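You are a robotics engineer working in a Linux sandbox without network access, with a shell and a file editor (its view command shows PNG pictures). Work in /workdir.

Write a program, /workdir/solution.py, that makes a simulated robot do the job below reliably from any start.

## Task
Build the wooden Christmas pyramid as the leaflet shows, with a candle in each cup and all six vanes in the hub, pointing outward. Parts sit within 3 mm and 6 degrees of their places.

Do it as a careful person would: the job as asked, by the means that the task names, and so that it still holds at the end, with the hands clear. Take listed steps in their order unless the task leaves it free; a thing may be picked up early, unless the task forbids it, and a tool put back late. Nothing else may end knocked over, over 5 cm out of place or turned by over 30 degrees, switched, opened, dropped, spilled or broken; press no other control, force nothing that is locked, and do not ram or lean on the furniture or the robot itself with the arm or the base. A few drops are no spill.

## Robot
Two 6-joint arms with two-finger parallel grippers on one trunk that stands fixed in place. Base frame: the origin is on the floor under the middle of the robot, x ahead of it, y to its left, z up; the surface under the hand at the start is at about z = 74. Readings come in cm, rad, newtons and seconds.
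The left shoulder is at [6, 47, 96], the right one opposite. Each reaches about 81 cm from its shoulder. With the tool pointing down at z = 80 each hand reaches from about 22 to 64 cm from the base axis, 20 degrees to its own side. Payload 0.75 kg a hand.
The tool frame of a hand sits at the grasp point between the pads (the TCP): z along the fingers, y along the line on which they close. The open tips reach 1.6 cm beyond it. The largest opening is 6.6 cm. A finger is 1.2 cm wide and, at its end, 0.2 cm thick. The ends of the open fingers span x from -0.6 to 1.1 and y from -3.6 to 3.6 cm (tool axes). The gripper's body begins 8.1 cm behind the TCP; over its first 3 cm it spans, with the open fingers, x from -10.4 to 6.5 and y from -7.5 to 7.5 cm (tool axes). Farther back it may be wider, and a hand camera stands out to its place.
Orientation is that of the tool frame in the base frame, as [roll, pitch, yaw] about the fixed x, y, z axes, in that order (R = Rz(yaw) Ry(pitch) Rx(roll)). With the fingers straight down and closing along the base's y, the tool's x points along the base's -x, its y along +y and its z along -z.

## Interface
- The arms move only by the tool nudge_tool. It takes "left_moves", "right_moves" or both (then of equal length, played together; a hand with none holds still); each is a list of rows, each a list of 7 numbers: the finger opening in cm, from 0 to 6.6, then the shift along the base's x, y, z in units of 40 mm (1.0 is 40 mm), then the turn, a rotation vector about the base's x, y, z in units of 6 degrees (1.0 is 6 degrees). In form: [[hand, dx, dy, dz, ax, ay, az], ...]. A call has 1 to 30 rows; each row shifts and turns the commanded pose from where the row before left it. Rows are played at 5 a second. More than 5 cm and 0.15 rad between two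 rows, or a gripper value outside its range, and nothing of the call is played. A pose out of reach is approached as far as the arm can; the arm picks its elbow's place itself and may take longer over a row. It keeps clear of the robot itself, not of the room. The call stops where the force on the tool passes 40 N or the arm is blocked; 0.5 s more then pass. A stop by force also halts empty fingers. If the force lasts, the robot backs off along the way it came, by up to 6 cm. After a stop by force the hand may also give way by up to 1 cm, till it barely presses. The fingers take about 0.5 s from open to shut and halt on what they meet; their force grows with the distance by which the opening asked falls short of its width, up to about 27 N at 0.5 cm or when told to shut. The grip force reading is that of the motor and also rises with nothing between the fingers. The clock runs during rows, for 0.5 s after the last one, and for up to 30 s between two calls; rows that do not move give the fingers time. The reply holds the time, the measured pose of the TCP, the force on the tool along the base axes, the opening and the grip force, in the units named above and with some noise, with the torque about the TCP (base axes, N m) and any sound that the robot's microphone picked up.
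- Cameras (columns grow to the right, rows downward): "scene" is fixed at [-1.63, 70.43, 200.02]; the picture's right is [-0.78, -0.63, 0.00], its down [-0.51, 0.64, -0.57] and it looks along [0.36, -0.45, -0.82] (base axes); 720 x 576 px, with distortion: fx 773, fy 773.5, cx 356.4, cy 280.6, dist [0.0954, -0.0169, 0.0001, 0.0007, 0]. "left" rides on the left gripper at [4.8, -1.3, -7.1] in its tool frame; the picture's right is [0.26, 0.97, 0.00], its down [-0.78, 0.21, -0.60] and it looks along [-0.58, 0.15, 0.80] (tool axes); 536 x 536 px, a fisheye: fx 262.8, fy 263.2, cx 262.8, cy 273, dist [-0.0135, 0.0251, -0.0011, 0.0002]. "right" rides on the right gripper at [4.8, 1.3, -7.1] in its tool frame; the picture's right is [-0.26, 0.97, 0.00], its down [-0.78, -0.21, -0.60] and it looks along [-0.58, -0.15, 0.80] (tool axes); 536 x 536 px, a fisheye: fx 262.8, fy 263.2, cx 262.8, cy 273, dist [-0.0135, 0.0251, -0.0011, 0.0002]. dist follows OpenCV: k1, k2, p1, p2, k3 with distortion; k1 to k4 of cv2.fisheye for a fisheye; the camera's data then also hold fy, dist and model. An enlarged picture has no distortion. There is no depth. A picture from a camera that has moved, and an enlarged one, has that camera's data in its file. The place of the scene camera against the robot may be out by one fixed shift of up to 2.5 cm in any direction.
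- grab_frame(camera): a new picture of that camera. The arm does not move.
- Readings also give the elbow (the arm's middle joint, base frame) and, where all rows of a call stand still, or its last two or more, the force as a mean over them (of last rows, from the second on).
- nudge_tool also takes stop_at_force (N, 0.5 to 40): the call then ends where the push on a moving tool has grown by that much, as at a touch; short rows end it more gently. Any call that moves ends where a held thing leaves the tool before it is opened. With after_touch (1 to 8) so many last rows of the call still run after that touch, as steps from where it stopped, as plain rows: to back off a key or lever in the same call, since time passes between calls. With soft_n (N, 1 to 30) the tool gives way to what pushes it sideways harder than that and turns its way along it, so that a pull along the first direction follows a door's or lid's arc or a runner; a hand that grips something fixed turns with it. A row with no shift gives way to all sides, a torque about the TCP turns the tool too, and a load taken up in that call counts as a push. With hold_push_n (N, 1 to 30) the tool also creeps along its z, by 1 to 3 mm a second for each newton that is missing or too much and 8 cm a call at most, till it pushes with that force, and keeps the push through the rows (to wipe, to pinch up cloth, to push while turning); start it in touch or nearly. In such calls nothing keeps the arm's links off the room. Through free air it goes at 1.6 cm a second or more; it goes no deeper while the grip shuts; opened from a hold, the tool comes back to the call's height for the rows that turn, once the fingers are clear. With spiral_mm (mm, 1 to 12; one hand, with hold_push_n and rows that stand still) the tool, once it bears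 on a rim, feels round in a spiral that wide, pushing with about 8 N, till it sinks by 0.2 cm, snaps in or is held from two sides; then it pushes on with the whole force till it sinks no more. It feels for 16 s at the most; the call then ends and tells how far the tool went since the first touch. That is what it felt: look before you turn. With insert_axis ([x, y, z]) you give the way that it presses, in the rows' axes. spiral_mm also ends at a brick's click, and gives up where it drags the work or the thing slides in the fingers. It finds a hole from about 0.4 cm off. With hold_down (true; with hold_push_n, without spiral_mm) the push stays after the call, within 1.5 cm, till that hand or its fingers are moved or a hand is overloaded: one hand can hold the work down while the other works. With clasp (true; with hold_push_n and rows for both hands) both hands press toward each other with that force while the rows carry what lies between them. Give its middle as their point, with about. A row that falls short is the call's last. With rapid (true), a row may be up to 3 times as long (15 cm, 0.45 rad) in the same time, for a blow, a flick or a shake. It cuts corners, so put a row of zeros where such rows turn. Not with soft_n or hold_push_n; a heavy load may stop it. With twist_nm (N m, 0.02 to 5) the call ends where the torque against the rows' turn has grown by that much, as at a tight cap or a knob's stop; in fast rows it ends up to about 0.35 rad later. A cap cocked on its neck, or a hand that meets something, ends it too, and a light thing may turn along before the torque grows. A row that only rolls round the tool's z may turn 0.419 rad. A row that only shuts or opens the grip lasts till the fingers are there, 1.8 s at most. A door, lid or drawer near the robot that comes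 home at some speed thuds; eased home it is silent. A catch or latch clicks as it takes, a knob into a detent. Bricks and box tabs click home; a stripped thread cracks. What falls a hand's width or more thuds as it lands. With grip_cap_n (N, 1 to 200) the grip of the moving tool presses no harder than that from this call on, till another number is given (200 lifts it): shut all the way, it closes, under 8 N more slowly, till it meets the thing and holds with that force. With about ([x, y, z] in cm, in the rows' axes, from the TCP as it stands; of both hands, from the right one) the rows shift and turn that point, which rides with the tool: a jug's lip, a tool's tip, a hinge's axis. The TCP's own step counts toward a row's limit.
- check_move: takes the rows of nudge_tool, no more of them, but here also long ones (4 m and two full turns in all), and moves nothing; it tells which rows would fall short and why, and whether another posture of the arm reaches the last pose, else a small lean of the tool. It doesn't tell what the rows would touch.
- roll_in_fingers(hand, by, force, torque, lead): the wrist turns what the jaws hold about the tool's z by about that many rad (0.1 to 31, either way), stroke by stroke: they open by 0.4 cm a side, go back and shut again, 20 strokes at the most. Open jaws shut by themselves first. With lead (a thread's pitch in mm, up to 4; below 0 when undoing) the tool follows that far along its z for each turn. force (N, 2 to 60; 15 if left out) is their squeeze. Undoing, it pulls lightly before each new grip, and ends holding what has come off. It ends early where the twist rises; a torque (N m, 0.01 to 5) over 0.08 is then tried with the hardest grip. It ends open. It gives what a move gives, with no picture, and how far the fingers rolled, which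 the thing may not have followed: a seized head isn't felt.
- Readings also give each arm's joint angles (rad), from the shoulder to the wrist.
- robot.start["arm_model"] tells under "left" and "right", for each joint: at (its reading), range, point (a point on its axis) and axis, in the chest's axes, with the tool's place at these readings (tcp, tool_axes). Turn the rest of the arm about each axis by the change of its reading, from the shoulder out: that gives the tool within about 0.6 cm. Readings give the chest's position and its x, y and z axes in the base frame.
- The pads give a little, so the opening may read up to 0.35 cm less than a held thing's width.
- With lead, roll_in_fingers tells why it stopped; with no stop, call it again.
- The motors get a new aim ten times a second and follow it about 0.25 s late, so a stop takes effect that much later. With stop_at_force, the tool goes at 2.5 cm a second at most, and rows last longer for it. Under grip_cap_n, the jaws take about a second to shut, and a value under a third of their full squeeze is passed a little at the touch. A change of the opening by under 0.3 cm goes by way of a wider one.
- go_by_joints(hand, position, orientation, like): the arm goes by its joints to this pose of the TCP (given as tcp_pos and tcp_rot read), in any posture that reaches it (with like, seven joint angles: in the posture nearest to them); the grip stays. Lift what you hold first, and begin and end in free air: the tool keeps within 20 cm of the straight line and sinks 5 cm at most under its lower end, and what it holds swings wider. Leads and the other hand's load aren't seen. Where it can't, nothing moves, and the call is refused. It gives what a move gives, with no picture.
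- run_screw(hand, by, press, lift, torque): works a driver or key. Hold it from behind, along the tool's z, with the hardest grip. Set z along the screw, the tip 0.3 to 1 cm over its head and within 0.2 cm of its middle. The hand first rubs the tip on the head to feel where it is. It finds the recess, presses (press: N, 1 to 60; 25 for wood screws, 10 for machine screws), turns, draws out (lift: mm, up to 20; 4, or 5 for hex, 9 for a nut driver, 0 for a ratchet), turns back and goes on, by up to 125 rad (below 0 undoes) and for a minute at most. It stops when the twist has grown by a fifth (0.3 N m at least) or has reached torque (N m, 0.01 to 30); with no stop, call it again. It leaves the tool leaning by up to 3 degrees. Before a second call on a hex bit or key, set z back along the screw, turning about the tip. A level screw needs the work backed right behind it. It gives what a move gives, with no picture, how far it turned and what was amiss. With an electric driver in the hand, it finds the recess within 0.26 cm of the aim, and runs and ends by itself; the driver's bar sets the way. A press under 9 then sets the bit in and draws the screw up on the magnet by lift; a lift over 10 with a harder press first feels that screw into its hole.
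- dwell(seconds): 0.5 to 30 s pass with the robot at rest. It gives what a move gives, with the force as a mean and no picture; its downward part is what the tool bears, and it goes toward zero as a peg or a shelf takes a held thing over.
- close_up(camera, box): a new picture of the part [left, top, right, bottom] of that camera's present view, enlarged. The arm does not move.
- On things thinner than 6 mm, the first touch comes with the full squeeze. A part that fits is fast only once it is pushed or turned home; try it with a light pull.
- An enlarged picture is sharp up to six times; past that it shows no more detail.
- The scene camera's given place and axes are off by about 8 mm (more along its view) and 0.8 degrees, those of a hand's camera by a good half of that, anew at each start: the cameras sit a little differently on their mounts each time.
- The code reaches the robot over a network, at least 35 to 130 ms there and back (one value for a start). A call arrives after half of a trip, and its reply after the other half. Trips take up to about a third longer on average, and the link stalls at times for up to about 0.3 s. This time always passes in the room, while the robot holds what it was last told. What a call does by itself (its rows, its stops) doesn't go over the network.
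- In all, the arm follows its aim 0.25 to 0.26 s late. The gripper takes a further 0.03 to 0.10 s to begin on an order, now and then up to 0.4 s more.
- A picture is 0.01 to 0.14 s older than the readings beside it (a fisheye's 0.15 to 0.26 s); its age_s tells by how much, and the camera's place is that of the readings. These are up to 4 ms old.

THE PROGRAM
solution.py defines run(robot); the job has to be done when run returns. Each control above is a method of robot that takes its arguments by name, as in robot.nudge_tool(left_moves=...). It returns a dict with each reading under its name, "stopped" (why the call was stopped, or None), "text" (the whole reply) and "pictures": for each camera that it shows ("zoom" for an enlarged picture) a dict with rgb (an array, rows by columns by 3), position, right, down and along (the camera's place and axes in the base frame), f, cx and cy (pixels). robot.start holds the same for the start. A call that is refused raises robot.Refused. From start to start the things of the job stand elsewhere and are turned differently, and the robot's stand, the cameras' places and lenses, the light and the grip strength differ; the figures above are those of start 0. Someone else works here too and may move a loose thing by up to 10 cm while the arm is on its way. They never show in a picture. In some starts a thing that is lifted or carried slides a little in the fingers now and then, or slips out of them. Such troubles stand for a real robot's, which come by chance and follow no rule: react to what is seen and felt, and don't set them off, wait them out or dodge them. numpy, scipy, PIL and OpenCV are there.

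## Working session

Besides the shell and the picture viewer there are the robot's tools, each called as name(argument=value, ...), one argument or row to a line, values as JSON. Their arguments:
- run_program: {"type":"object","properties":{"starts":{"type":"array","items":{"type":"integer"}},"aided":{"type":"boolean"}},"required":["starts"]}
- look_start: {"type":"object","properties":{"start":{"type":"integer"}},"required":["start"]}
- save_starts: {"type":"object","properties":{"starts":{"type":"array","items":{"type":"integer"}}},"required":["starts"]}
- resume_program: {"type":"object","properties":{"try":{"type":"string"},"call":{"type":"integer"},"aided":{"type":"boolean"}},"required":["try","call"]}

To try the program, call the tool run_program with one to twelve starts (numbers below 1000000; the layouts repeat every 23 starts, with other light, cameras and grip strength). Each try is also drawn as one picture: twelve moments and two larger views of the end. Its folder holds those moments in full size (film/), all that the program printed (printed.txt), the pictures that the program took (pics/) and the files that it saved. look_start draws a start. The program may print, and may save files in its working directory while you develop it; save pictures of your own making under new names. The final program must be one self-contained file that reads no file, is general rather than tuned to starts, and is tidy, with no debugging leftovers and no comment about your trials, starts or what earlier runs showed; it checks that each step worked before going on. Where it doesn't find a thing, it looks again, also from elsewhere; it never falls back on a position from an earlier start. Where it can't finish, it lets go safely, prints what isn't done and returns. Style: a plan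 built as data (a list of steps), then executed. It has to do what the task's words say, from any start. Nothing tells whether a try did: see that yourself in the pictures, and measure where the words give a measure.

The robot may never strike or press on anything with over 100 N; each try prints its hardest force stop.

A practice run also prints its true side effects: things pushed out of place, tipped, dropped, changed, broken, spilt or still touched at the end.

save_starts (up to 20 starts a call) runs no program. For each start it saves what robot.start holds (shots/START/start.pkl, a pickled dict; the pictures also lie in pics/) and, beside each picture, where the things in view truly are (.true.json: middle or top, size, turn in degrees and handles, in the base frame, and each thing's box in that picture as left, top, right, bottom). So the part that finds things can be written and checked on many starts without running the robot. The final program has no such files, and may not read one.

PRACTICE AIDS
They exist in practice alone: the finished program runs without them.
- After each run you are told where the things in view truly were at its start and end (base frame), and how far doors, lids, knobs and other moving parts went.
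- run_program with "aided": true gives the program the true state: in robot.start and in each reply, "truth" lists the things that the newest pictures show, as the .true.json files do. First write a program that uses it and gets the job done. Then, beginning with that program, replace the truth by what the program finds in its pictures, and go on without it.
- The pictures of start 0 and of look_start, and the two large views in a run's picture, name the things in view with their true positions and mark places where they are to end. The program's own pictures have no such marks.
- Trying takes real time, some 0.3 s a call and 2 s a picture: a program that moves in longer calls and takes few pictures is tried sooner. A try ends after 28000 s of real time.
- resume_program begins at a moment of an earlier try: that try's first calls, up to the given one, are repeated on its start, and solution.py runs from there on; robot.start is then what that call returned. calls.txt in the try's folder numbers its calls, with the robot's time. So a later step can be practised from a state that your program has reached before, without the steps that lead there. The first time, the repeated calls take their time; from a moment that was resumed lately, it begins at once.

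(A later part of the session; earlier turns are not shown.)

View /workdir/m.png

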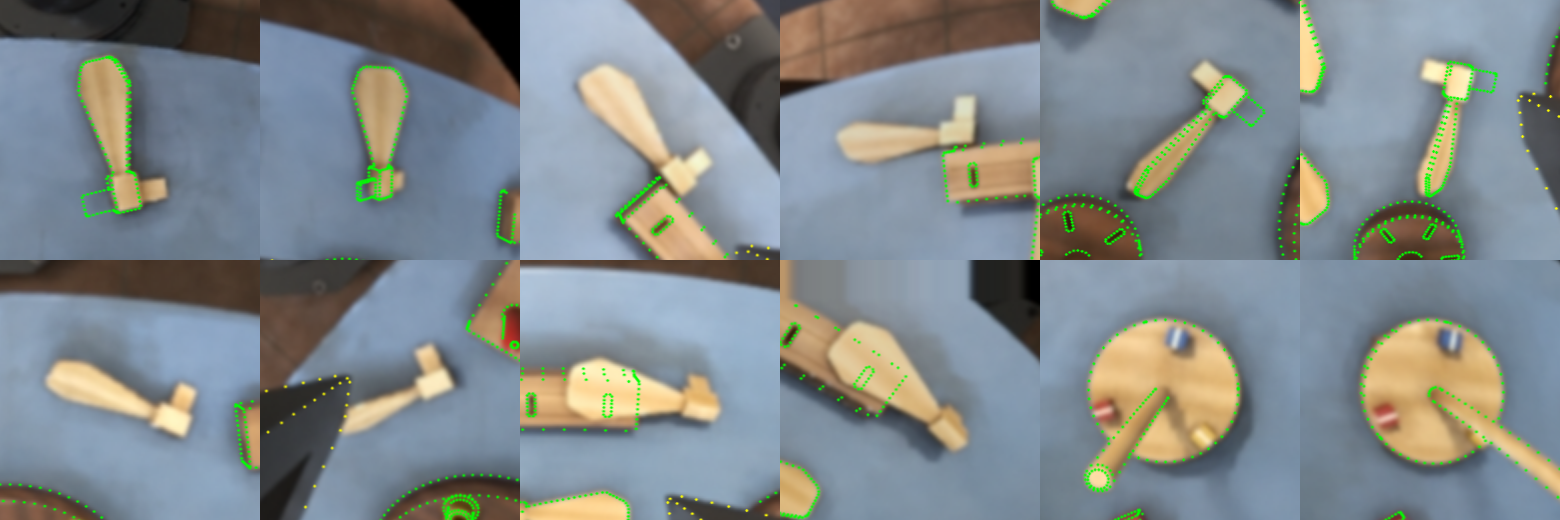

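```bash
cd /workdir; ls; wc -l src/*.py dev/*.py; cat build.py
```

```text
build.py
dev
lay.py
m.png
m0.jpg
m0.png
m1.jpg
mont.py
pics
runs
shots
solution.py
src
start0
   13 src/00_head.py
   85 src/10_geometry.py
  175 src/20_shape.py
   57 src/30_parts.py
   74 src/35_kin.py
   75 src/37_body.py
  110 src/40_view.py
  162 src/45_belief.py
  119 src/55_arm.py
   76 src/60_cell.py
   81 src/65_route.py
  129 src/70_search.py
   91 src/72_survey.py
   34 dev/det.py
   19 dev/det2.py
    9 dev/draw.py
  181 dev/drive0.py
   46 dev/fingerfit.py
   14 dev/fric.py
    8 dev/fric2.py
  130 dev/geofit.py
    6 dev/head.py
   28 dev/ident.py
   23 dev/ident2.py
   83 dev/kin0.py
    4 dev/lib.py
   17 dev/rec.py
    6 dev/t1.py
 1855 total
import sys,glob
open('/workdir/solution.py','w').write(''.join(open(f).read() for f in sorted(glob.glob('/workdir/src/*.py'))+sys.argv[1:]).rstrip()+'\n')
```

```bash
cd /workdir; cat src/00_head.py src/10_geometry.py src/20_shape.py src/30_parts.py
```

```text
"""Builds the wooden Christmas pyramid with two soft arms, guided by their hand cameras."""

from collections import namedtuple
from functools import cached_property

import cv2
import numpy as np
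from numpy.linalg import norm
from scipy.linalg import block_diag
from scipy.ndimage import uniform_filter1d
from scipy.spatial import ConvexHull
from scipy.spatial.transform import Rotation

# ---------------------------------------------------------------- geometry (cm, rad)

X, Y, Z = np.eye(3)
DEG = np.pi / 180
TABLE = 74.0
RANDOM = np.random.default_rng(0)


def unit(v):
    v = np.asarray(v, float)
    return v / (np.sqrt((v * v).sum(-1, keepdims=True)) + 1e-12)


def turn(vector):
    return cv2.Rodrigues(np.asarray(vector, float))[0]


def turn_vector(R):
    return Rotation.from_matrix(R).as_rotvec()


def turn_onto(a, b):
    """The smallest rotation that takes the direction a to the direction b."""
    axis = np.cross(a, b)
    if norm(axis) < 1e-9:
        return np.eye(3) if a @ b > 0 else turn(np.pi * unit(np.cross(a, [0.3, 0.8, 0.5])))
    return turn(unit(axis) * np.arctan2(norm(axis), a @ b))


def angle(a, b):
    return float(np.arccos(np.clip(unit(a) @ unit(b), -1, 1)))


def pose(R=None, p=(0, 0, 0)):
    T = np.eye(4)
    if R is not None:
        T[:3, :3] = R
    T[:3, 3] = p
    return T


def inverse(T):
    return pose(T[:3, :3].T, -T[:3, 3] @ T[:3, :3])


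def shifted(T, shift):
    return pose(T[:3, :3], T[:3, 3] + shift)


def place(T, points):
    return np.asarray(points, float) @ T[:3, :3].T + T[:3, 3]


def unplace(T, points):
    return (np.asarray(points, float) - T[:3, 3]) @ T[:3, :3]


def twist(v):
    return pose(turn(v[3:]), v[:3])


def gap(A, B):
    """Shift and rotation vector from pose A to pose B, in the outer axes."""
    return B[:3, 3] - A[:3, 3], turn_vector(B[:3, :3] @ A[:3, :3].T)


def blend(A, B, share):
    shift, spin = gap(A, B)
    return pose(turn(spin * share) @ A[:3, :3], A[:3, 3] + shift * share)


def ring(count, phase=0.0):
    a = (np.arange(count) + phase) * 2 * np.pi / count
    return np.c_[np.cos(a), np.sin(a), 0 * a]


def shares(length, spacing, least=1):
    count = max(least, int(round(length / spacing)))
    return (np.arange(count) + 0.5) / count


def ramp(value, low, high):
    return np.clip((value - low) / (high - low), 0, 1)


# ---------------------------------------------------------------- shapes

PALE, DARK, RED, GREEN, BRASS, BLACK, PAPER, BLUE, HOLE = range(9)


class Shape:
    """A rigid body as edges to look for, surface points and convex solids."""

    def __init__(self):
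        self.edges, self.limbs, self.skin, self.hulls = [], [], [], []
        self.portable, self.nesting, self.rocking = False, 1.5, 0.002

    def edge(self, points, along, first, second, colour, bevel=0.0):
        """Edge points between two faces, given by their normals."""
        ones = np.ones((len(points), 1))
        self.edges.append(np.hstack([points, ones * along, ones * first, ones * second, ones * colour, ones * bevel]))

    def line(self, a, b, first, second, colour, bevel=0.0):
        length = norm(b - a)
        points = a + shares(length, 0.2 + length / 25, 2)[:, None] * (b - a)
        self.edge(points, unit(b - a), first, second, colour, bevel)

    def cover(self, points, normals, colour):
        ones = np.ones((len(points), 1))
        self.skin.append(np.hstack([points, ones * normals, ones * colour]))

    def turned(self, profile, colour, at=(0, 0, 0)):
        """A lathe part; the profile lists (radius, height) from the foot up."""
        path = np.array([(0, profile[0][1]), *profile, (0, profile[-1][1])], float)
        steps = np.diff(path, axis=0)
        normals = unit(steps[:, ::-1] * [1, -1])
        run = []
        for i, (r, z) in enumerate(profile):
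            a, b = normals[i], normals[i + 1]
            bend = np.arctan2(a[0] * b[1] - a[1] * b[0], a @ b)
            if abs(bend) > 0.6:
                out = ring(int(16 + 7 * r))
                self.edge(at + r * out + z * Z, np.cross(Z, out), a[0] * out + a[1] * Z, b[0] * out + b[1] * Z, colour)
            run.append(at + r * ring(24 if r > 3 else 10) + z * Z)
            if bend < -0.01 or i == len(profile) - 1:
                if np.ptp(np.vstack(run)[:, 2]) > 0.05:
                    self.hulls.append(np.vstack(run))
                run = run[-1:]
        for start, step, n in zip(path, steps, normals):
            if abs(n[0]) > 0.5 and norm(step) > 0.25:
                for r, z in start + shares(norm(step), 0.25 + norm(step) / 25)[:, None] * step:
                    self.limbs.append([[*(at + z * Z), r, *n, colour]])
            for r, z in start + shares(norm(step), 0.7 + norm(step) / 15)[:, None] * step:
                out = ring(int(5 + 4 * r), z)
                self.cover(at + r * out + z * Z, n[0] * out + n[1] * Z, colour)
        return self

    def prism(self, outline, low, high, colour, T=np.eye(4), bevel=0.0):
        """A convex outline, listed anticlockwise, drawn up from low to high."""
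        flat = np.array(outline, float)
        foot, top = (place(T, np.c_[flat, np.full(len(flat), z)]) for z in (low, high))
        up = T[:3, 2]
        sides = unit(np.cross(np.roll(foot, -1, 0) - foot, up))
        for i, side in enumerate(sides):
            j = (i + 1) % len(flat)
            self.line(foot[i], foot[j], side, -up, colour, bevel)
            self.line(top[i], top[j], side, up, colour, bevel)
            self.line(foot[i], top[i], sides[i - 1], side, colour, bevel)
            for s in shares(high - low, 0.7):
                spread = shares(norm(foot[j] - foot[i]), 0.9)[:, None] * (foot[j] - foot[i])
                self.cover(foot[i] + spread + s * (high - low) * up, side, colour)
        size = np.ptp(flat, axis=0)
        grid = np.meshgrid(*(flat[:, k].min() + size[k] * shares(size[k], 0.45 + size[k] / 30) for k in (0, 1)))
        face = place(T, np.c_[grid[0].ravel(), grid[1].ravel(), np.full(grid[0].size, low)])
        face = face[(face @ sides.T < (foot * sides).sum(1)).all(1)]
        self.cover(face, -up, colour)
        self.cover(face + (high - low) * up, up, colour)
        self.hulls.append(np.vstack([foot, top]))
        return self

    def box(self, low, high, colour, bevel=0.0):
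        outline = [(low[0], low[1]), (high[0], low[1]), (high[0], high[1]), (low[0], high[1])]
        return self.prism(outline, low[2], high[2], colour, bevel=bevel)

    def bore(self, at, radius, facing=Z):
        out = ring(16)
        self.edge(at + radius * out, np.cross(Z, out), facing, -out, HOLE)
        return self

    def slot(self, T, length, width):
        corners = place(T, np.array([(-1, -1, 0), (1, -1, 0), (1, 1, 0), (-1, 1, 0)]) * [length / 2, width / 2, 0])
        for a, b in zip(corners, np.roll(corners, -1, 0)):
            self.line(a, b, Z, unit(np.cross(Z, b - a)), HOLE)
        return self

    def done(self):
        self.edges, self.skin = np.vstack(self.edges), np.vstack(self.skin)
        self.limbs = np.vstack(self.limbs) if self.limbs else np.zeros((0, 7))
        self.solids = [np.unique(ConvexHull(h).equations.round(4) + 0.0, axis=0) for h in self.hulls]
        self.planes, self.splits = np.vstack(self.solids), np.cumsum([len(s) for s in self.solids])[:-1]
        self.colour, self.plain = int(self.skin[0, 6]), np.ptp(self.skin[:, 6]) == 0
        self.middles = np.array([(h.min(0) + h.max(0)) / 2 for h in self.hulls])
        self.radii = np.array([norm(h - m, axis=1).max() for h, m in zip(self.hulls, self.middles)])
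        self.corners = np.vstack(self.hulls)
        self.low, self.high = self.corners.min(0), self.corners.max(0)
        self.middle = (self.low + self.high) / 2
        self.radius = norm(self.corners - self.middle, axis=1).max()
        cloud = np.vstack([self.corners, self.edges[:, :3], self.skin[:, :3]])
        self.cloud = cloud[np.unique(np.round(cloud / (0.3 + self.radius / 22)), axis=0, return_index=True)[1]]
        return self

    @cached_property
    def rests(self):
        """The poses in which the body can lie on the table, upright first."""
        weights = [ConvexHull(h).volume for h in self.hulls]
        centre = np.average([h.mean(0) for h in self.hulls], axis=0, weights=weights)
        faces = ConvexHull(self.corners).equations
        found = {}
        for *down, offset in faces[np.argsort(faces[:, 2])]:
            height = -offset - centre @ down
            if (faces[:, :3] @ (centre + height * np.array(down)) + faces[:, 3]).max() < 1e-6:
                found.setdefault(round(height, 1), pose(turn_onto(np.array(down), -Z), (TABLE - offset) * Z))
        return list(found.values())

    def hides(self, eye, points, margin):
        """Which points lie behind or inside the body, seen from the eye."""
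        hidden = np.zeros(len(points), bool)
        rays = points - eye
        to = self.middles - eye
        near = (to * to).sum(1) - (unit(rays) @ to.T) ** 2 < (self.radii + max(margin, 0)) ** 2
        for k in np.flatnonzero(near.any(0)):
            pick = np.flatnonzero(near[:, k] & ~hidden)
            planes = self.solids[k]
            rate = rays[pick] @ planes[:, :3].T + 1e-12
            cut = (margin - planes[:, :3] @ eye - planes[:, 3]) / rate
            enter = np.where(rate < 0, cut, 0).max(1, initial=0)
            hidden[pick] = enter < np.where(rate > 0, cut, 1).min(1, initial=1)
        return hidden

    def beyond(self, points):
        """How far each point lies outside the bounding box."""
        return np.maximum(points - self.high, self.low - points).max(-1)

    def distances(self, points):
        """A lower bound of each point's distance from the body; below zero inside."""
        heights = self.planes[:, :3] @ points.T + self.planes[:, 3:]
        return np.min([part.max(0) for part in np.split(heights, self.splits)], axis=0)

    def distance(self, points, limit):
        points = points[self.beyond(points) < limit]
        return min(limit, self.distances(points).min()) if len(points) else limit

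    def outline(self, eye):
        """Edge points that face the eye: place, direction, outward side, colour, whether on the silhouette."""
        P, along, first, second = (self.edges[:, k:k + 3] for k in (0, 3, 6, 9))
        colour, bevel = self.edges[:, 12], self.edges[:, 13:]
        view = unit(eye - P)
        a, b = (first * view).sum(1), (second * view).sum(1)
        hole = colour == HOLE
        side = unit(np.cross(view, along))
        side *= np.sign((side * np.where(hole[:, None], second, first + second)).sum(1, keepdims=True) + 1e-9)
        rim = (np.minimum(a, b) < 0) & ~hole
        keep = np.where(hole, a > 0.15, (np.maximum(a, b) > 0) & (rim | (np.minimum(a, b) > 0.2)))
        keep &= np.abs((along * view).sum(1)) < 0.97
        core = (first + second) / (1 + (first * second).sum(1, keepdims=True))
        P = P + bevel * (np.where(rim[:, None], side, unit(core)) - core)
        centre, r, nr, nz = self.limbs[:, :3], *self.limbs[:, 3:6].T
        to = eye - centre
        cosine = (nr * r - nz * to[:, 2]) / (nr * np.hypot(to[:, 0], to[:, 1]) + 1e-9)
        found = [(P[keep], along[keep], side[keep], colour[keep], rim[keep])]
        keep = np.abs(cosine) < 0.9
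        for way in (-1, 1):
            a = np.arctan2(to[:, 1], to[:, 0]) + way * np.arccos(np.clip(cosine, -1, 1))
            out = np.c_[np.cos(a), np.sin(a), 0 * a]
            limb = (centre + r[:, None] * out, nr[:, None] * Z - nz[:, None] * out,
                    nr[:, None] * out + nz[:, None] * Z, self.limbs[:, 6], keep)
            found.append([v[keep] for v in limb])
        return [np.concatenate(v) for v in zip(*found)]


# ---------------------------------------------------------------- the kit and the robot's body

CUPS = 9.2 * ring(4, 0.5)
CUP_FLOOR, CUP_RIM = 2.2, 3.7
POST_X, POST_SHOULDER, POST_TOP = 6.4, 16.5, 18.1
SPINDLE_LENGTH, CAROUSEL_TOP = 19.8, 2.4
HUB_TOP, HUB_BORE, TAB = 2.2, 1.6, 1.9
SLOTS = [pose(turn(Z * k * 60 * DEG)) @ pose(p=[3.4, 0, HUB_TOP]) for k in range(6)]
RACK_SLOTS = [pose(turn(Z * 90 * DEG), [x, 0, 2.6]) for x in np.arange(-12.5, 13, 5)]
CANDLE_HOLES = [pose(p=[x, 0, 0.5]) for x in (-6, -2, 2, 6)]
HOMES = {"candle": ("holder", CANDLE_HOLES),
         "vane": ("rack", [slot @ pose(turn(Z * way)) for slot in RACK_SLOTS for way in (0, np.pi)])}
BLADE = pose(turn(X * 32 * DEG), [0, 0, 0.9])
PINCH = np.array([0.33, 0, 1.3])
WIDE = 6.6


def make_shapes():
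    base = Shape().turned([(10.97, 0), (10.97, 1.35), (10.49, 2.2)], DARK)
    for at in CUPS:
        base.turned([(1.43, 2.24), (1.43, 2.32), (1.04, 2.32), (1.04, CUP_RIM)], BRASS, at).bore(at + CUP_RIM * Z, 0.72)
    for x in (-POST_X, POST_X):
        base.turned([(0.89, 2.2), (0.89, 4), (0.65, 4.7), (0.85, 7), (0.65, 14), (0.89, 15), (0.89, POST_SHOULDER),
                     (0.39, POST_SHOULDER), (0.39, 17.96), (0.26, POST_TOP)], PALE, x * X)
    base.turned([(1.075, 2.2), (1.075, CUP_RIM)], BRASS).bore(CUP_RIM * Z, 0.515)
    candle = Shape().turned([(0.59, 0), (0.69, 0.12), (0.69, 6.4), (0.2, 7.2)], RED)
    spindle = Shape().turned([(0.36, 0), (0.49, 0.14), (0.49, 1.6), (4.79, 1.6), (4.79, CAROUSEL_TOP),
                              (0.49, CAROUSEL_TOP), (0.49, 19.66), (0.36, SPINDLE_LENGTH)], PALE)
    fir = Shape().turned([(2.6, 0), (2.6, 0.88), (1.98, 2), (2.2, 2), (2.2, 2.88), (1.62, 4), (1.8, 4), (1.8, 4.88),
                          (1.18, 6), (1.3, 6), (1.3, 6.88), (0.7, 8)], GREEN).bore(8 * Z, 0.56).bore(0 * Z, 0.6, -Z)
    bar = Shape().box([-8, -1.3, 0], [8, 1.3, 1.2], RED)
    for x, radius in ((-POST_X, 0.45), (0, 0.57), (POST_X, 0.45)):
        bar.bore(x * X + 1.2 * Z, radius)
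    hub = Shape().turned([(4.6, 0), (4.6, 2.11), (4.5, HUB_TOP), (1.09, HUB_TOP), (1.09, 4.58), (0.4, 5.2)], DARK)
    for slot in SLOTS:
        hub.slot(slot, 1.46, 0.47)
    vane = Shape().box([-0.9, -0.585, 0], [1.5, 0.585, 1.6], PALE, 0.06)
    vane.box([-0.7, -0.18, -TAB], [0.7, 0.18, 0], PALE, 0.05)
    half = [(1.49, 0.55), (7.39, 2.1), (8.91, 1.43), (9.2, 1.0)]
    vane.prism([(x, -y) for x, y in half] + half[::-1], -0.13, 0.13, PALE, BLADE, 0.04)
    rack = Shape().box([-14.5, -2, 0], [14.5, 2, 0.5], PALE, 0.05).box([-14.5, -1.75, 0.5], [14.5, 1.75, 2.6], PALE, 0.05)
    for slot in RACK_SLOTS:
        rack.slot(slot, 1.55, 0.5)
    holder = Shape().box([-8.5, -2.2, 0], [8.5, 2.2, 2], PALE)
    for hole in CANDLE_HOLES:
        holder.bore(hole[:3, 3] + 1.5 * Z, 0.82)
    stand = Shape().box([-3.5, -3.5, 0], [3.5, 3.5, 2], PALE).bore(2 * Z, 0.62)
    leaflet = Shape().prism([(0, -21), (29.7, -21), (29.7, 21), (0, 21)], 0, 0.1, PAPER, pose(turn(-Y * 62.5 * DEG)))
    shapes = dict(base=base, candle=candle, spindle=spindle, fir=fir, crossbar=bar, hub=hub, vane=vane,
                  rack=rack, holder=holder, stand=stand, leaflet=leaflet)
    for part in (candle, spindle, fir, bar, hub, vane):
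        part.portable = True
    spindle.rocking = vane.rocking = 0.02
    return {kind: shape.done() for kind, shape in shapes.items()}


SHAPES = make_shapes()
```

```bash
cd /workdir; cat src/35_kin.py src/37_body.py src/40_view.py src/45_belief.py
```

```text
# ---------------------------------------------------------------- arm kinematics

SIDE = {"left": -1, "right": 1}
OTHER = {"left": "right", "right": "left"}
UPPER, FORE, HAND, BEND = 30.585, 30.0, 19.97, 0.196
LOW = np.array([-1.4, -1.6, 0.5, -2.8, 0.22, -2.88])
HIGH = np.array([1.5, 1.17, 2.9, 2.8, 2.08, 2.88])
PARK = np.array([0.0, -0.9, 2.35, 0.0, 1.1, 0.0])


def about_z(a):
    c, s = np.cos(a), np.sin(a)
    return np.array([[c, -s, 0], [s, c, 0], [0, 0, 1]])


def about_y(a):
    c, s = np.cos(a), np.sin(a)
    return np.array([[c, 0, s], [0, 1, 0], [-s, 0, c]])


def shoulder(hand):
    return np.array([6.0, -47.0 * SIDE[hand], 96.0])


def chain(hand, q):
    """The tool's pose, and a point and the axis of each joint."""
    s, root = SIDE[hand], shoulder(hand)
    waist = about_z(s * q[0])
    elbow = root + UPPER * waist @ about_y(q[1] + BEND)[:, 2]
    fore = waist @ about_y(q[1] + q[2]) @ about_z(s * q[3])
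    wrist = elbow + FORE * fore[:, 2]
    R = fore @ about_y(q[4]) @ about_z(s * q[5])
    axes = np.array([s * Z, waist[:, 1], waist[:, 1], s * fore[:, 2], fore[:, 1], s * R[:, 2]])
    return pose(R, wrist + HAND * R[:, 2]), np.array([root, root, elbow, wrist, wrist, wrist]), axes


def forward(hand, q):
    return chain(hand, q)[0]


def jacobian(hand, q):
    T, points, axes = chain(hand, q)
    return np.vstack([np.cross(axes, T[:3, 3] - points).T, axes.T])


def joints_for(hand, T):
    """Elbow-up joint angles for one tool pose or a stack of them."""
    s = SIDE[hand]
    x, y, z = np.moveaxis(T[..., :3, 3] - HAND * T[..., :3, 2] - shoulder(hand), -1, 0)
    waist, r = np.arctan2(y, x), np.hypot(x, y)
    fold = np.arccos(np.clip((r * r + z * z - UPPER ** 2 - FORE ** 2) / (2 * UPPER * FORE), -1, 1))
    lean = np.arctan2(r, z) - np.arctan2(FORE * np.sin(fold), UPPER + FORE * np.cos(fold))
    pitch = lean + fold
    across = np.stack([-np.sin(waist), np.cos(waist), 0 * waist], -1)
    along = np.stack([np.cos(waist) * np.sin(pitch), np.sin(waist) * np.sin(pitch), np.cos(pitch)], -1)
    M = np.stack([np.cross(across, along), across, along], -2) @ T[..., :3, :3]
    return np.stack([s * waist, lean - BEND, fold + BEND, s * np.arctan2(M[..., 1, 2], M[..., 0, 2]),
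                     np.arccos(np.clip(M[..., 2, 2], -1, 1)), s * np.arctan2(M[..., 2, 1], -M[..., 2, 0])], -1)


def slack(q):
    """How far a posture stays from the joints' ends and from singular postures."""
    return np.minimum(q - LOW, HIGH - q).min(-1)


def gravity(hand, q):
    """The torque of the arm's weight on each joint, in N m."""
    T, points, axes = chain(hand, q)
    centres = np.array([(points[1] + 2 * points[2]) / 3, (points[2] + points[3]) / 2, points[3] + 8 * T[:3, 2]])
    carried = np.array([[0, 0, 0], [1, 1, 1], [0, 1, 1], [0, 0, 1], [0, 0, 1], [0, 0, 1]]) * [0.08, 0.08, 0.08]
    levers = ((centres[None] - points[:, None]) * carried[..., None]).sum(1)
    return (np.cross(levers, -Z) * axes).sum(1)


def make_finger(side):
    """A finger in the tool's axes, with the jaws shut."""
    def corner(x, z, outer):
        return np.array([x, side * (0.02 + 0.097 * (1.5 - z) + outer * (0.2 + 0.348 * (1.5 - z))), z])

    finger = Shape()
    blade = [(2.0, -4.3), (0.87, 1.6), (-0.14, 1.6), (-2.5, -5.0)]
    faces = unit([[0, -side, -0.097], [0, side, 0.445]])
    for a, b in zip(blade, blade[1:]):
        for outer, face in enumerate(faces):
            finger.line(corner(*a, outer), corner(*b, outer), face, unit([b[1] - a[1], 0, a[0] - b[0]]), BLACK)
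    root = [(2.0, -4.3), (3.0, -4.9), (3.2, -5.8), (2.6, -8.1), (-2.6, -8.1), (-2.5, -5.0)]
    for outline in (blade, root):
        finger.hulls.append(np.array([corner(*a, outer) for a in outline for outer in (0, 1)]))
        finger.cover(finger.hulls[-1], faces[0], BLACK)
    return finger.done()


def make_palm(side):
    palm = Shape().box([-2.8, -5.3, -11], [2.8, 5.3, -8.1], BLACK).box([-3.5, -3.2, -22], [3, 3.2, -11], BLACK)
    palm.box([-10.6, -2.3, -13.5], [-3, 2.3, -8.1], BLACK)
    return palm.box([3, 1.3 * side - 1.5, -10.5], [6.5, 1.3 * side + 1.5, -7], BLACK).done()


FINGERS = {side: make_finger(side) for side in (-1, 1)}
PALMS = {hand: make_palm(side) for hand, side in SIDE.items()}
LINK = Shape().turned([(3.2, -3), (3.2, FORE + 2)], BLACK).done()
BEAM_CORNER = np.array([17.0, 86.0])
MOUNTS = {hand: pose(turn(Z * side * 14.8 * DEG) @ turn(-Y * 36.6 * DEG) @ turn(Z * 90 * DEG), [4.82, 1.29 * side, -7.11])
          for hand, side in SIDE.items()}


def finger_bodies(T, opening):
    return [(FINGERS[side], shifted(T, T[:3, 1] * side * opening / 2)) for side in (-1, 1)]


def arm_bodies(hand, T, opening):
    """Fingers, palm, forearm and upper arm, each as (shape, pose)."""
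    _, joints, axes = chain(hand, joints_for(hand, T))
    bodies = finger_bodies(T, opening) + [(PALMS[hand], T)]
    for k in (2, 1):
        along = unit(joints[k + 1] - joints[k])
        bodies.append((LINK, pose(np.c_[np.cross(axes[1], along), axes[1], along], joints[k])))
    return bodies


def clearance(movers, others, limit):
    """The least distance between two lists of bodies, up to the limit."""
    if not others:
        return limit
    middles = np.array([place(T, shape.middle) for shape, T in others])
    radii = np.array([shape.radius for shape, _ in others])
    for shape, T in movers:
        for k in np.flatnonzero(shape.beyond(unplace(T, middles)) < radii + limit):
            other, between = others[k][0], inverse(others[k][1]) @ T
            limit = other.distance(place(between, shape.cloud), limit)
            limit = shape.distance(unplace(between, other.cloud), limit)
    return limit


def headroom(bodies):
    return min((shape.corners @ T[2, :3]).min() + T[2, 3] for shape, T in bodies) - TABLE


def concealed(bodies, eye, points):
    """Which points the bodies hide from the eye."""
    hidden = np.zeros(len(points), bool)
    rays = unit(points - eye)
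    for shape, T in bodies:
        to = place(T, shape.middle) - eye
        if len(points) and to @ to - max((rays @ to).max(), 0) ** 2 < (shape.radius + 0.1) ** 2:
            hidden |= shape.hides(unplace(T, eye), unplace(T, points), 0.08 if shape.colour == BLACK else 0.02)
    return hidden


# ---------------------------------------------------------------- pictures

def likeness(rgb):
    """How well colours match each material, along a new last axis."""
    level = np.log(rgb + np.float32(8))
    rg, gb, light = level[..., 0] - level[..., 1], level[..., 1] - level[..., 2], rgb.max(-1)
    wood = ramp(rg + gb, 0.12, 0.35) * ramp(rg, 0.02, 0.12) * ramp(rg - gb, 0.8, 0.55)
    return np.stack([
        wood * ramp(gb - rg, -0.2, -0.05),
        ramp(rg, 0.03, 0.15) * ramp(rg - gb, 0.85, 0.6) * ramp(gb - rg, 0.3, 0.1),
        ramp(rg - gb, 0.3, 0.55) * ramp(rg, 0.3, 0.5),
        ramp(gb - rg, 0.2, 0.4) * ramp(rg, -0.02, -0.12),
        ramp(gb - rg, 0.1, 0.3) * ramp(gb, 0.35, 0.6) * ramp(rg, -0.15, -0.05),
        ramp(light, 100, 70) * ramp(np.abs(rg) + np.abs(gb), 0.5, 0.3),
        ramp(light, 100, 140) * ramp(rg + gb, -0.1, 0) * ramp(rg + gb, 0.6, 0.45),
        ramp(rg + gb, -0.08, -0.2) * ramp(gb, 0.05, 0),
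        np.ones_like(rg)], -1)


class View:
    """One picture with its lens and, once situated, the place of its camera."""

    def __init__(self, picture):
        self.arm = self.readings = self.T = self.robot = None
        self.rgb = cv2.GaussianBlur(np.asarray(picture["rgb"], np.float32), (0, 0), 0.7)
        self.size = np.array(self.rgb.shape[1::-1])
        self.focal = np.array([picture["f"], picture.get("fy", picture["f"])])
        self.centre = np.array([picture["cx"], picture["cy"]])
        self.fisheye = picture.get("model") == "fisheye"
        self.dist = picture.get("dist")

    @cached_property
    def materials(self):
        return np.moveaxis(likeness(self.rgb) * 255, -1, 0).astype(np.uint8)

    def project(self, points):
        """Pixels of points in the camera's axes."""
        flat, depth, k = points[..., :2], points[..., 2:], self.dist
        if self.fisheye:
            r = norm(flat, axis=-1, keepdims=True) + 1e-9
            a = np.arctan2(r, depth)
            flat = flat / r * a * np.polyval([*k[3::-1], 1], np.minimum(a * a, 2.5))
        else:
            flat = flat / np.maximum(depth, 0.01)
            if k is not None:
                r2 = np.minimum((flat * flat).sum(-1, keepdims=True), 1.5)
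                skew = np.array([k[3], k[2]])
                flat = flat * (1 + k[0] * r2 + k[1] * r2 * r2 + 2 * (flat @ skew)[..., None]) + r2 * skew
        return flat * self.focal + self.centre

    def holds(self, pixels, border=3):
        inside = ((pixels > border) & (pixels < self.size - 1 - border)).all(-1)
        if self.fisheye:
            inside &= norm((pixels - self.centre) / self.focal, axis=-1) < 1.03
        return inside

    def uncovered(self, bodies):
        """The pixels that show none of the bodies."""
        mask = np.ones(self.size[::-1], np.uint8)
        for shape, T in bodies:
            for hull in shape.hulls:
                if len(hull) <= 16:
                    hull = (hull[:, None] + hull).reshape(-1, 3) / 2
                points = place(inverse(self.T) @ T, hull)
                points = points[points[:, 2] > 0.15 * norm(points, axis=1)]
                if len(points):
                    outline = cv2.convexHull(self.project(points).round().astype(np.int32))
                    cv2.polylines(cv2.fillConvexPoly(mask, outline, 0), [outline], True, 0, 3)
        return mask > 0

    def sample(self, pixels):
        flat = pixels.reshape(len(pixels), -1, 2).astype(np.float32)
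        found = cv2.remap(self.rgb, flat, None, cv2.INTER_LINEAR, borderMode=cv2.BORDER_REPLICATE)
        return found.reshape(*pixels.shape[:-1], 3)

    def frames(self, points, along, side):
        """Pixel, outward normal in the picture and pixels per cm for edge points in the camera's axes."""
        pixels = self.project(points)
        normals = unit(self.project(points + 1e-3 * along) - pixels)[:, ::-1] * [1, -1]
        scale = ((self.project(points + 1e-3 * side) - pixels) * normals).sum(1) * 1e3
        return pixels, normals * np.sign(scale)[:, None], np.abs(scale)

    def edges_near(self, pixels, normals, colour, rim, reach):
        """The likeliest edges on each normal: their offsets in pixels and their weights."""
        steps = np.arange(-reach - 5, reach + 6)
        lines = pixels[:, None] + steps[:, None] * normals[:, None]
        beside = (normals[:, ::-1] * [1, -1])[:, None, None] * np.array([-2.5, -0.8, 0.8, 2.5])[:, None]
        strips = self.sample(lines[:, :, None] + beside)
        profile = strips.mean(2)
        level = uniform_filter1d(profile, 13, axis=1, mode="nearest")[:, 1:-1] + 14

        def contrast(change):
            grey = change.mean(-1, keepdims=True)
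            return np.sqrt(grey[..., 0] ** 2 + 3 * ((change - grey) ** 2).sum(-1))

        change = profile[:, 2:] - profile[:, :-2]
        level = level[:, 4:-4]
        before, power, after = (contrast(change[:, 4 + k:change.shape[1] - 4 + k] / level) for k in (-1, 0, 1))
        askew = contrast((strips[:, 5:-5, 3] - strips[:, 5:-5, 0]) / level) / 2.5
        match = likeness(profile)[np.arange(len(pixels)), :, colour]
        inner, outer = match[:, 2:-8], match[:, 8:-2]
        match = np.where(rim[:, None], inner * (1 - 0.5 * outer), 0.6 * np.minimum(inner, outer))
        match = np.where(colour[:, None] == HOLE, change[:, 4:-4].sum(-1) < 0, match)
        weight = (0.06 + match) * power ** 2 / (power ** 2 + 0.008) * ramp(askew / (power + 1e-6), 0.7, 0.3)
        weight *= (power > before) & (power >= after) & (power > 0.03)
        offset = steps[5:-5] + np.clip((after - before) / (2 * (2 * power - before - after) + 1e-6), -0.5, 0.5)
        best = np.argsort(-weight, axis=1)[:, :4]
        return np.take_along_axis(offset, best, 1), np.take_along_axis(weight, best, 1)


# ---------------------------------------------------------------- one estimate of arms, cameras and things

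def adjoint(T):
    R = T[:3, :3]
    return np.block([[R, np.cross(T[:3, 3], R.T).T], [0 * R, R]])


def spread(shift, spin, R=np.eye(3)):
    """A pose covariance from deviations along and about the outer axes, in the axes R."""
    axes = np.kron(np.eye(2), R)
    return axes.T @ np.diag(np.r_[np.ones(3) * shift, np.ones(3) * spin] ** 2) @ axes


class Belief:
    """A Kalman filter over a tree of nodes, each of which rides on its parent."""

    def __init__(self):
        self.nodes, self.cov = [], np.zeros((0, 0))

    def add(self, node, cov):
        node.slots = slice(len(self.cov), len(self.cov) + len(cov))
        self.cov = block_diag(self.cov, cov)
        self.nodes.append(node)

    def rates(self, node, other=None):
        """How each error moves the node against the other one, in the node's axes."""
        rates = np.zeros((6, len(self.cov)))
        for link, sign in ((node, 1), (other, -1)):
            while link is not None:
                rates[:, link.slots] += sign * link.rates()
                link = link.parent
        return adjoint(inverse(node.T)) @ rates

    def fade(self, slots, keep, cov):
        self.cov[slots] *= keep
        self.cov[:, slots] *= keep
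        self.cov[slots, slots] += cov

    def correct(self, rates, before, after, change):
        gain = np.linalg.solve(before, rates @ self.cov).T
        self.cov -= gain @ (before - after) @ gain.T
        self.cov = (self.cov + self.cov.T) / 2
        step = gain @ change
        for node in self.nodes:
            node.correct(step[node.slots])


class Frame:
    def __init__(self, belief, parent, local, cov):
        self.belief, self.parent, self.local = belief, parent, local
        belief.add(self, cov)

    @property
    def T(self):
        return self.local if self.parent is None else self.parent.T @ self.local

    def rates(self):
        return adjoint(self.T)

    def correct(self, step):
        self.local = self.local @ twist(step)

    def loosen(self, shift, spin, axes=np.eye(3)):
        self.belief.fade(self.slots, 1, spread(shift, spin, axes.T @ self.T[:3, :3]))

    def put(self, parent, T, shift, spin, axes=np.eye(3)):
        """Forget the old place: the frame now rides on the parent, at about T."""
        self.parent, self.local = parent, T if parent is None else inverse(parent.T) @ T
        self.belief.fade(self.slots, 0, spread(shift, spin, axes.T @ T[:3, :3]))


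class Thing(Frame):
    def __init__(self, belief, kind):
        super().__init__(belief, None, np.eye(4), np.eye(6))
        self.kind, self.shape, self.seat = kind, SHAPES[kind], None

    @property
    def body(self):
        return self.shape, self.T

    @property
    def middle(self):
        return place(self.T, self.shape.middle)

    def lay(self, T, doubt):
        """The thing is loose, at about T; unless it leans on something, the table settles its height and tilt."""
        flat, self.seat = on_table(self.shape, T), None
        spin = min(2 * doubt / self.shape.radius, 0.15)
        if not self.shape.portable or abs(headroom([(self.shape, T)])) < 0.25 and angle(flat[:3, 2], T[:3, 2]) < 0.06:
            self.put(None, flat, [doubt, doubt, 0.01], [self.shape.rocking, self.shape.rocking, spin])
        else:
            self.put(None, T, doubt, spin)


# ---------------------------------------------------------------- fitting a shape's edges to pictures

Fit = namedtuple("Fit", "T change cov quality seen")


def edges_in_view(shape, T, view, blockers):
    eye = unplace(T, view.T[:3, 3])
    points, along, side, colour, rim = shape.outline(eye)
    C = inverse(view.T) @ T
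    pixels, normals, scale = view.frames(place(C, points), along @ C[:3, :3].T, side @ C[:3, :3].T)
    probes = points + 0.03 * side + 0.06 * unit(eye - points)
    keep = ~shape.hides(eye, probes, -0.015)
    whole = keep.sum()
    keep &= view.holds(pixels)
    blockers = blockers + [body for body in view.robot if body[0] is not shape]
    keep[keep] = ~concealed(blockers, view.T[:3, 3], place(T, probes[keep]))
    if shape.plain:
        rim[rim & keep] = ~shape.hides(eye, 3 * probes[rim & keep] - 2 * eye + 0.3 * side[rim & keep], 0)
    rates = scale[:, None] * np.c_[side, np.cross(points, side)]
    return [v[keep] for v in (pixels, normals, colour.astype(int), rim, scale, rates)], keep.sum() / max(whole, 1)


def settle_on_edges(rates, offsets, weights, noise, stiffness, so_far, steps, widths):
    """Pull each trial step onto the edges with a narrowing tolerance and keep the best one."""
    trust = min(1.0, 60 / len(rates))
    products = (rates[:, :, None] * rates[:, None]).reshape(-1, 36)
    for width in widths:
        variance = noise ** 2 + width ** 2
        misses = (offsets - (steps @ rates.T)[..., None]).astype(np.float32)
        votes = weights * np.exp(-np.minimum(misses ** 2 / (2 * variance[:, None]).astype(np.float32), 30))
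        support = votes.sum(-1)
        pull = trust / (support + 0.1) / variance
        normal = stiffness + ((support * pull) @ products).reshape(-1, 6, 6)
        worth = trust * np.log1p(support / 0.1).sum(1) - 0.5 * ((steps + so_far) @ stiffness * (steps + so_far)).sum(1)
        force = ((votes * offsets).sum(-1) * pull) @ rates - stiffness @ so_far
        steps = np.linalg.solve(normal, force[..., None])[..., 0]
    best = worth.argmax()
    return steps[best], np.linalg.inv(normal[best]), support[best]


def fit(shape, start, cov, views, blockers):
    """The pose near start that lays the shape's edges on those in the views; None if too little shows."""
    T, change, doubt, stiffness = start, np.zeros(6), cov, np.linalg.inv(cov)
    for stage in range(5):
        parts, seen, widest = [], 0, 0
        for view in views:
            (pixels, normals, colour, rim, scale, rates), share = edges_in_view(shape, T, view, blockers)
            if len(pixels) >= 8:
                reach = int(min(3 * np.sqrt(np.percentile((rates @ doubt * rates).sum(1), 90)) + 4, 48))
                parts.append((rates, *view.edges_near(pixels, normals, colour, rim, reach), scale, rim))
                seen, widest = max(seen, share), max(widest, reach)
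        if not parts:
            return None
        rates, offsets, weights, scale, rim = map(np.concatenate, zip(*parts))
        steps = np.zeros((1, 6))
        if stage < 2 and widest > 7:
            steps = np.vstack([steps, 1.2 * RANDOM.multivariate_normal(np.zeros(6), doubt, widest, method="eigh")])
        widths = np.r_[np.geomspace(widest / 5, 0.7, 7), 0.5]
        step, after, support = settle_on_edges(rates, offsets, weights, np.hypot(0.6, 0.015 * scale), stiffness,
                                               change, steps, widths)
        T = T @ twist(step)
        change = np.r_[gap(np.eye(4), inverse(start) @ T)]
        doubt = 2 * after + 0.02 * np.outer(step, step) + (0.04 * cov if stage == 0 else 0)
        if np.abs(rates @ step).max() < 2.5:
            break
    return Fit(T, change, after, np.average(np.minimum(support / 0.25, 1), weights=0.3 + 0.7 * rim), seen)
```

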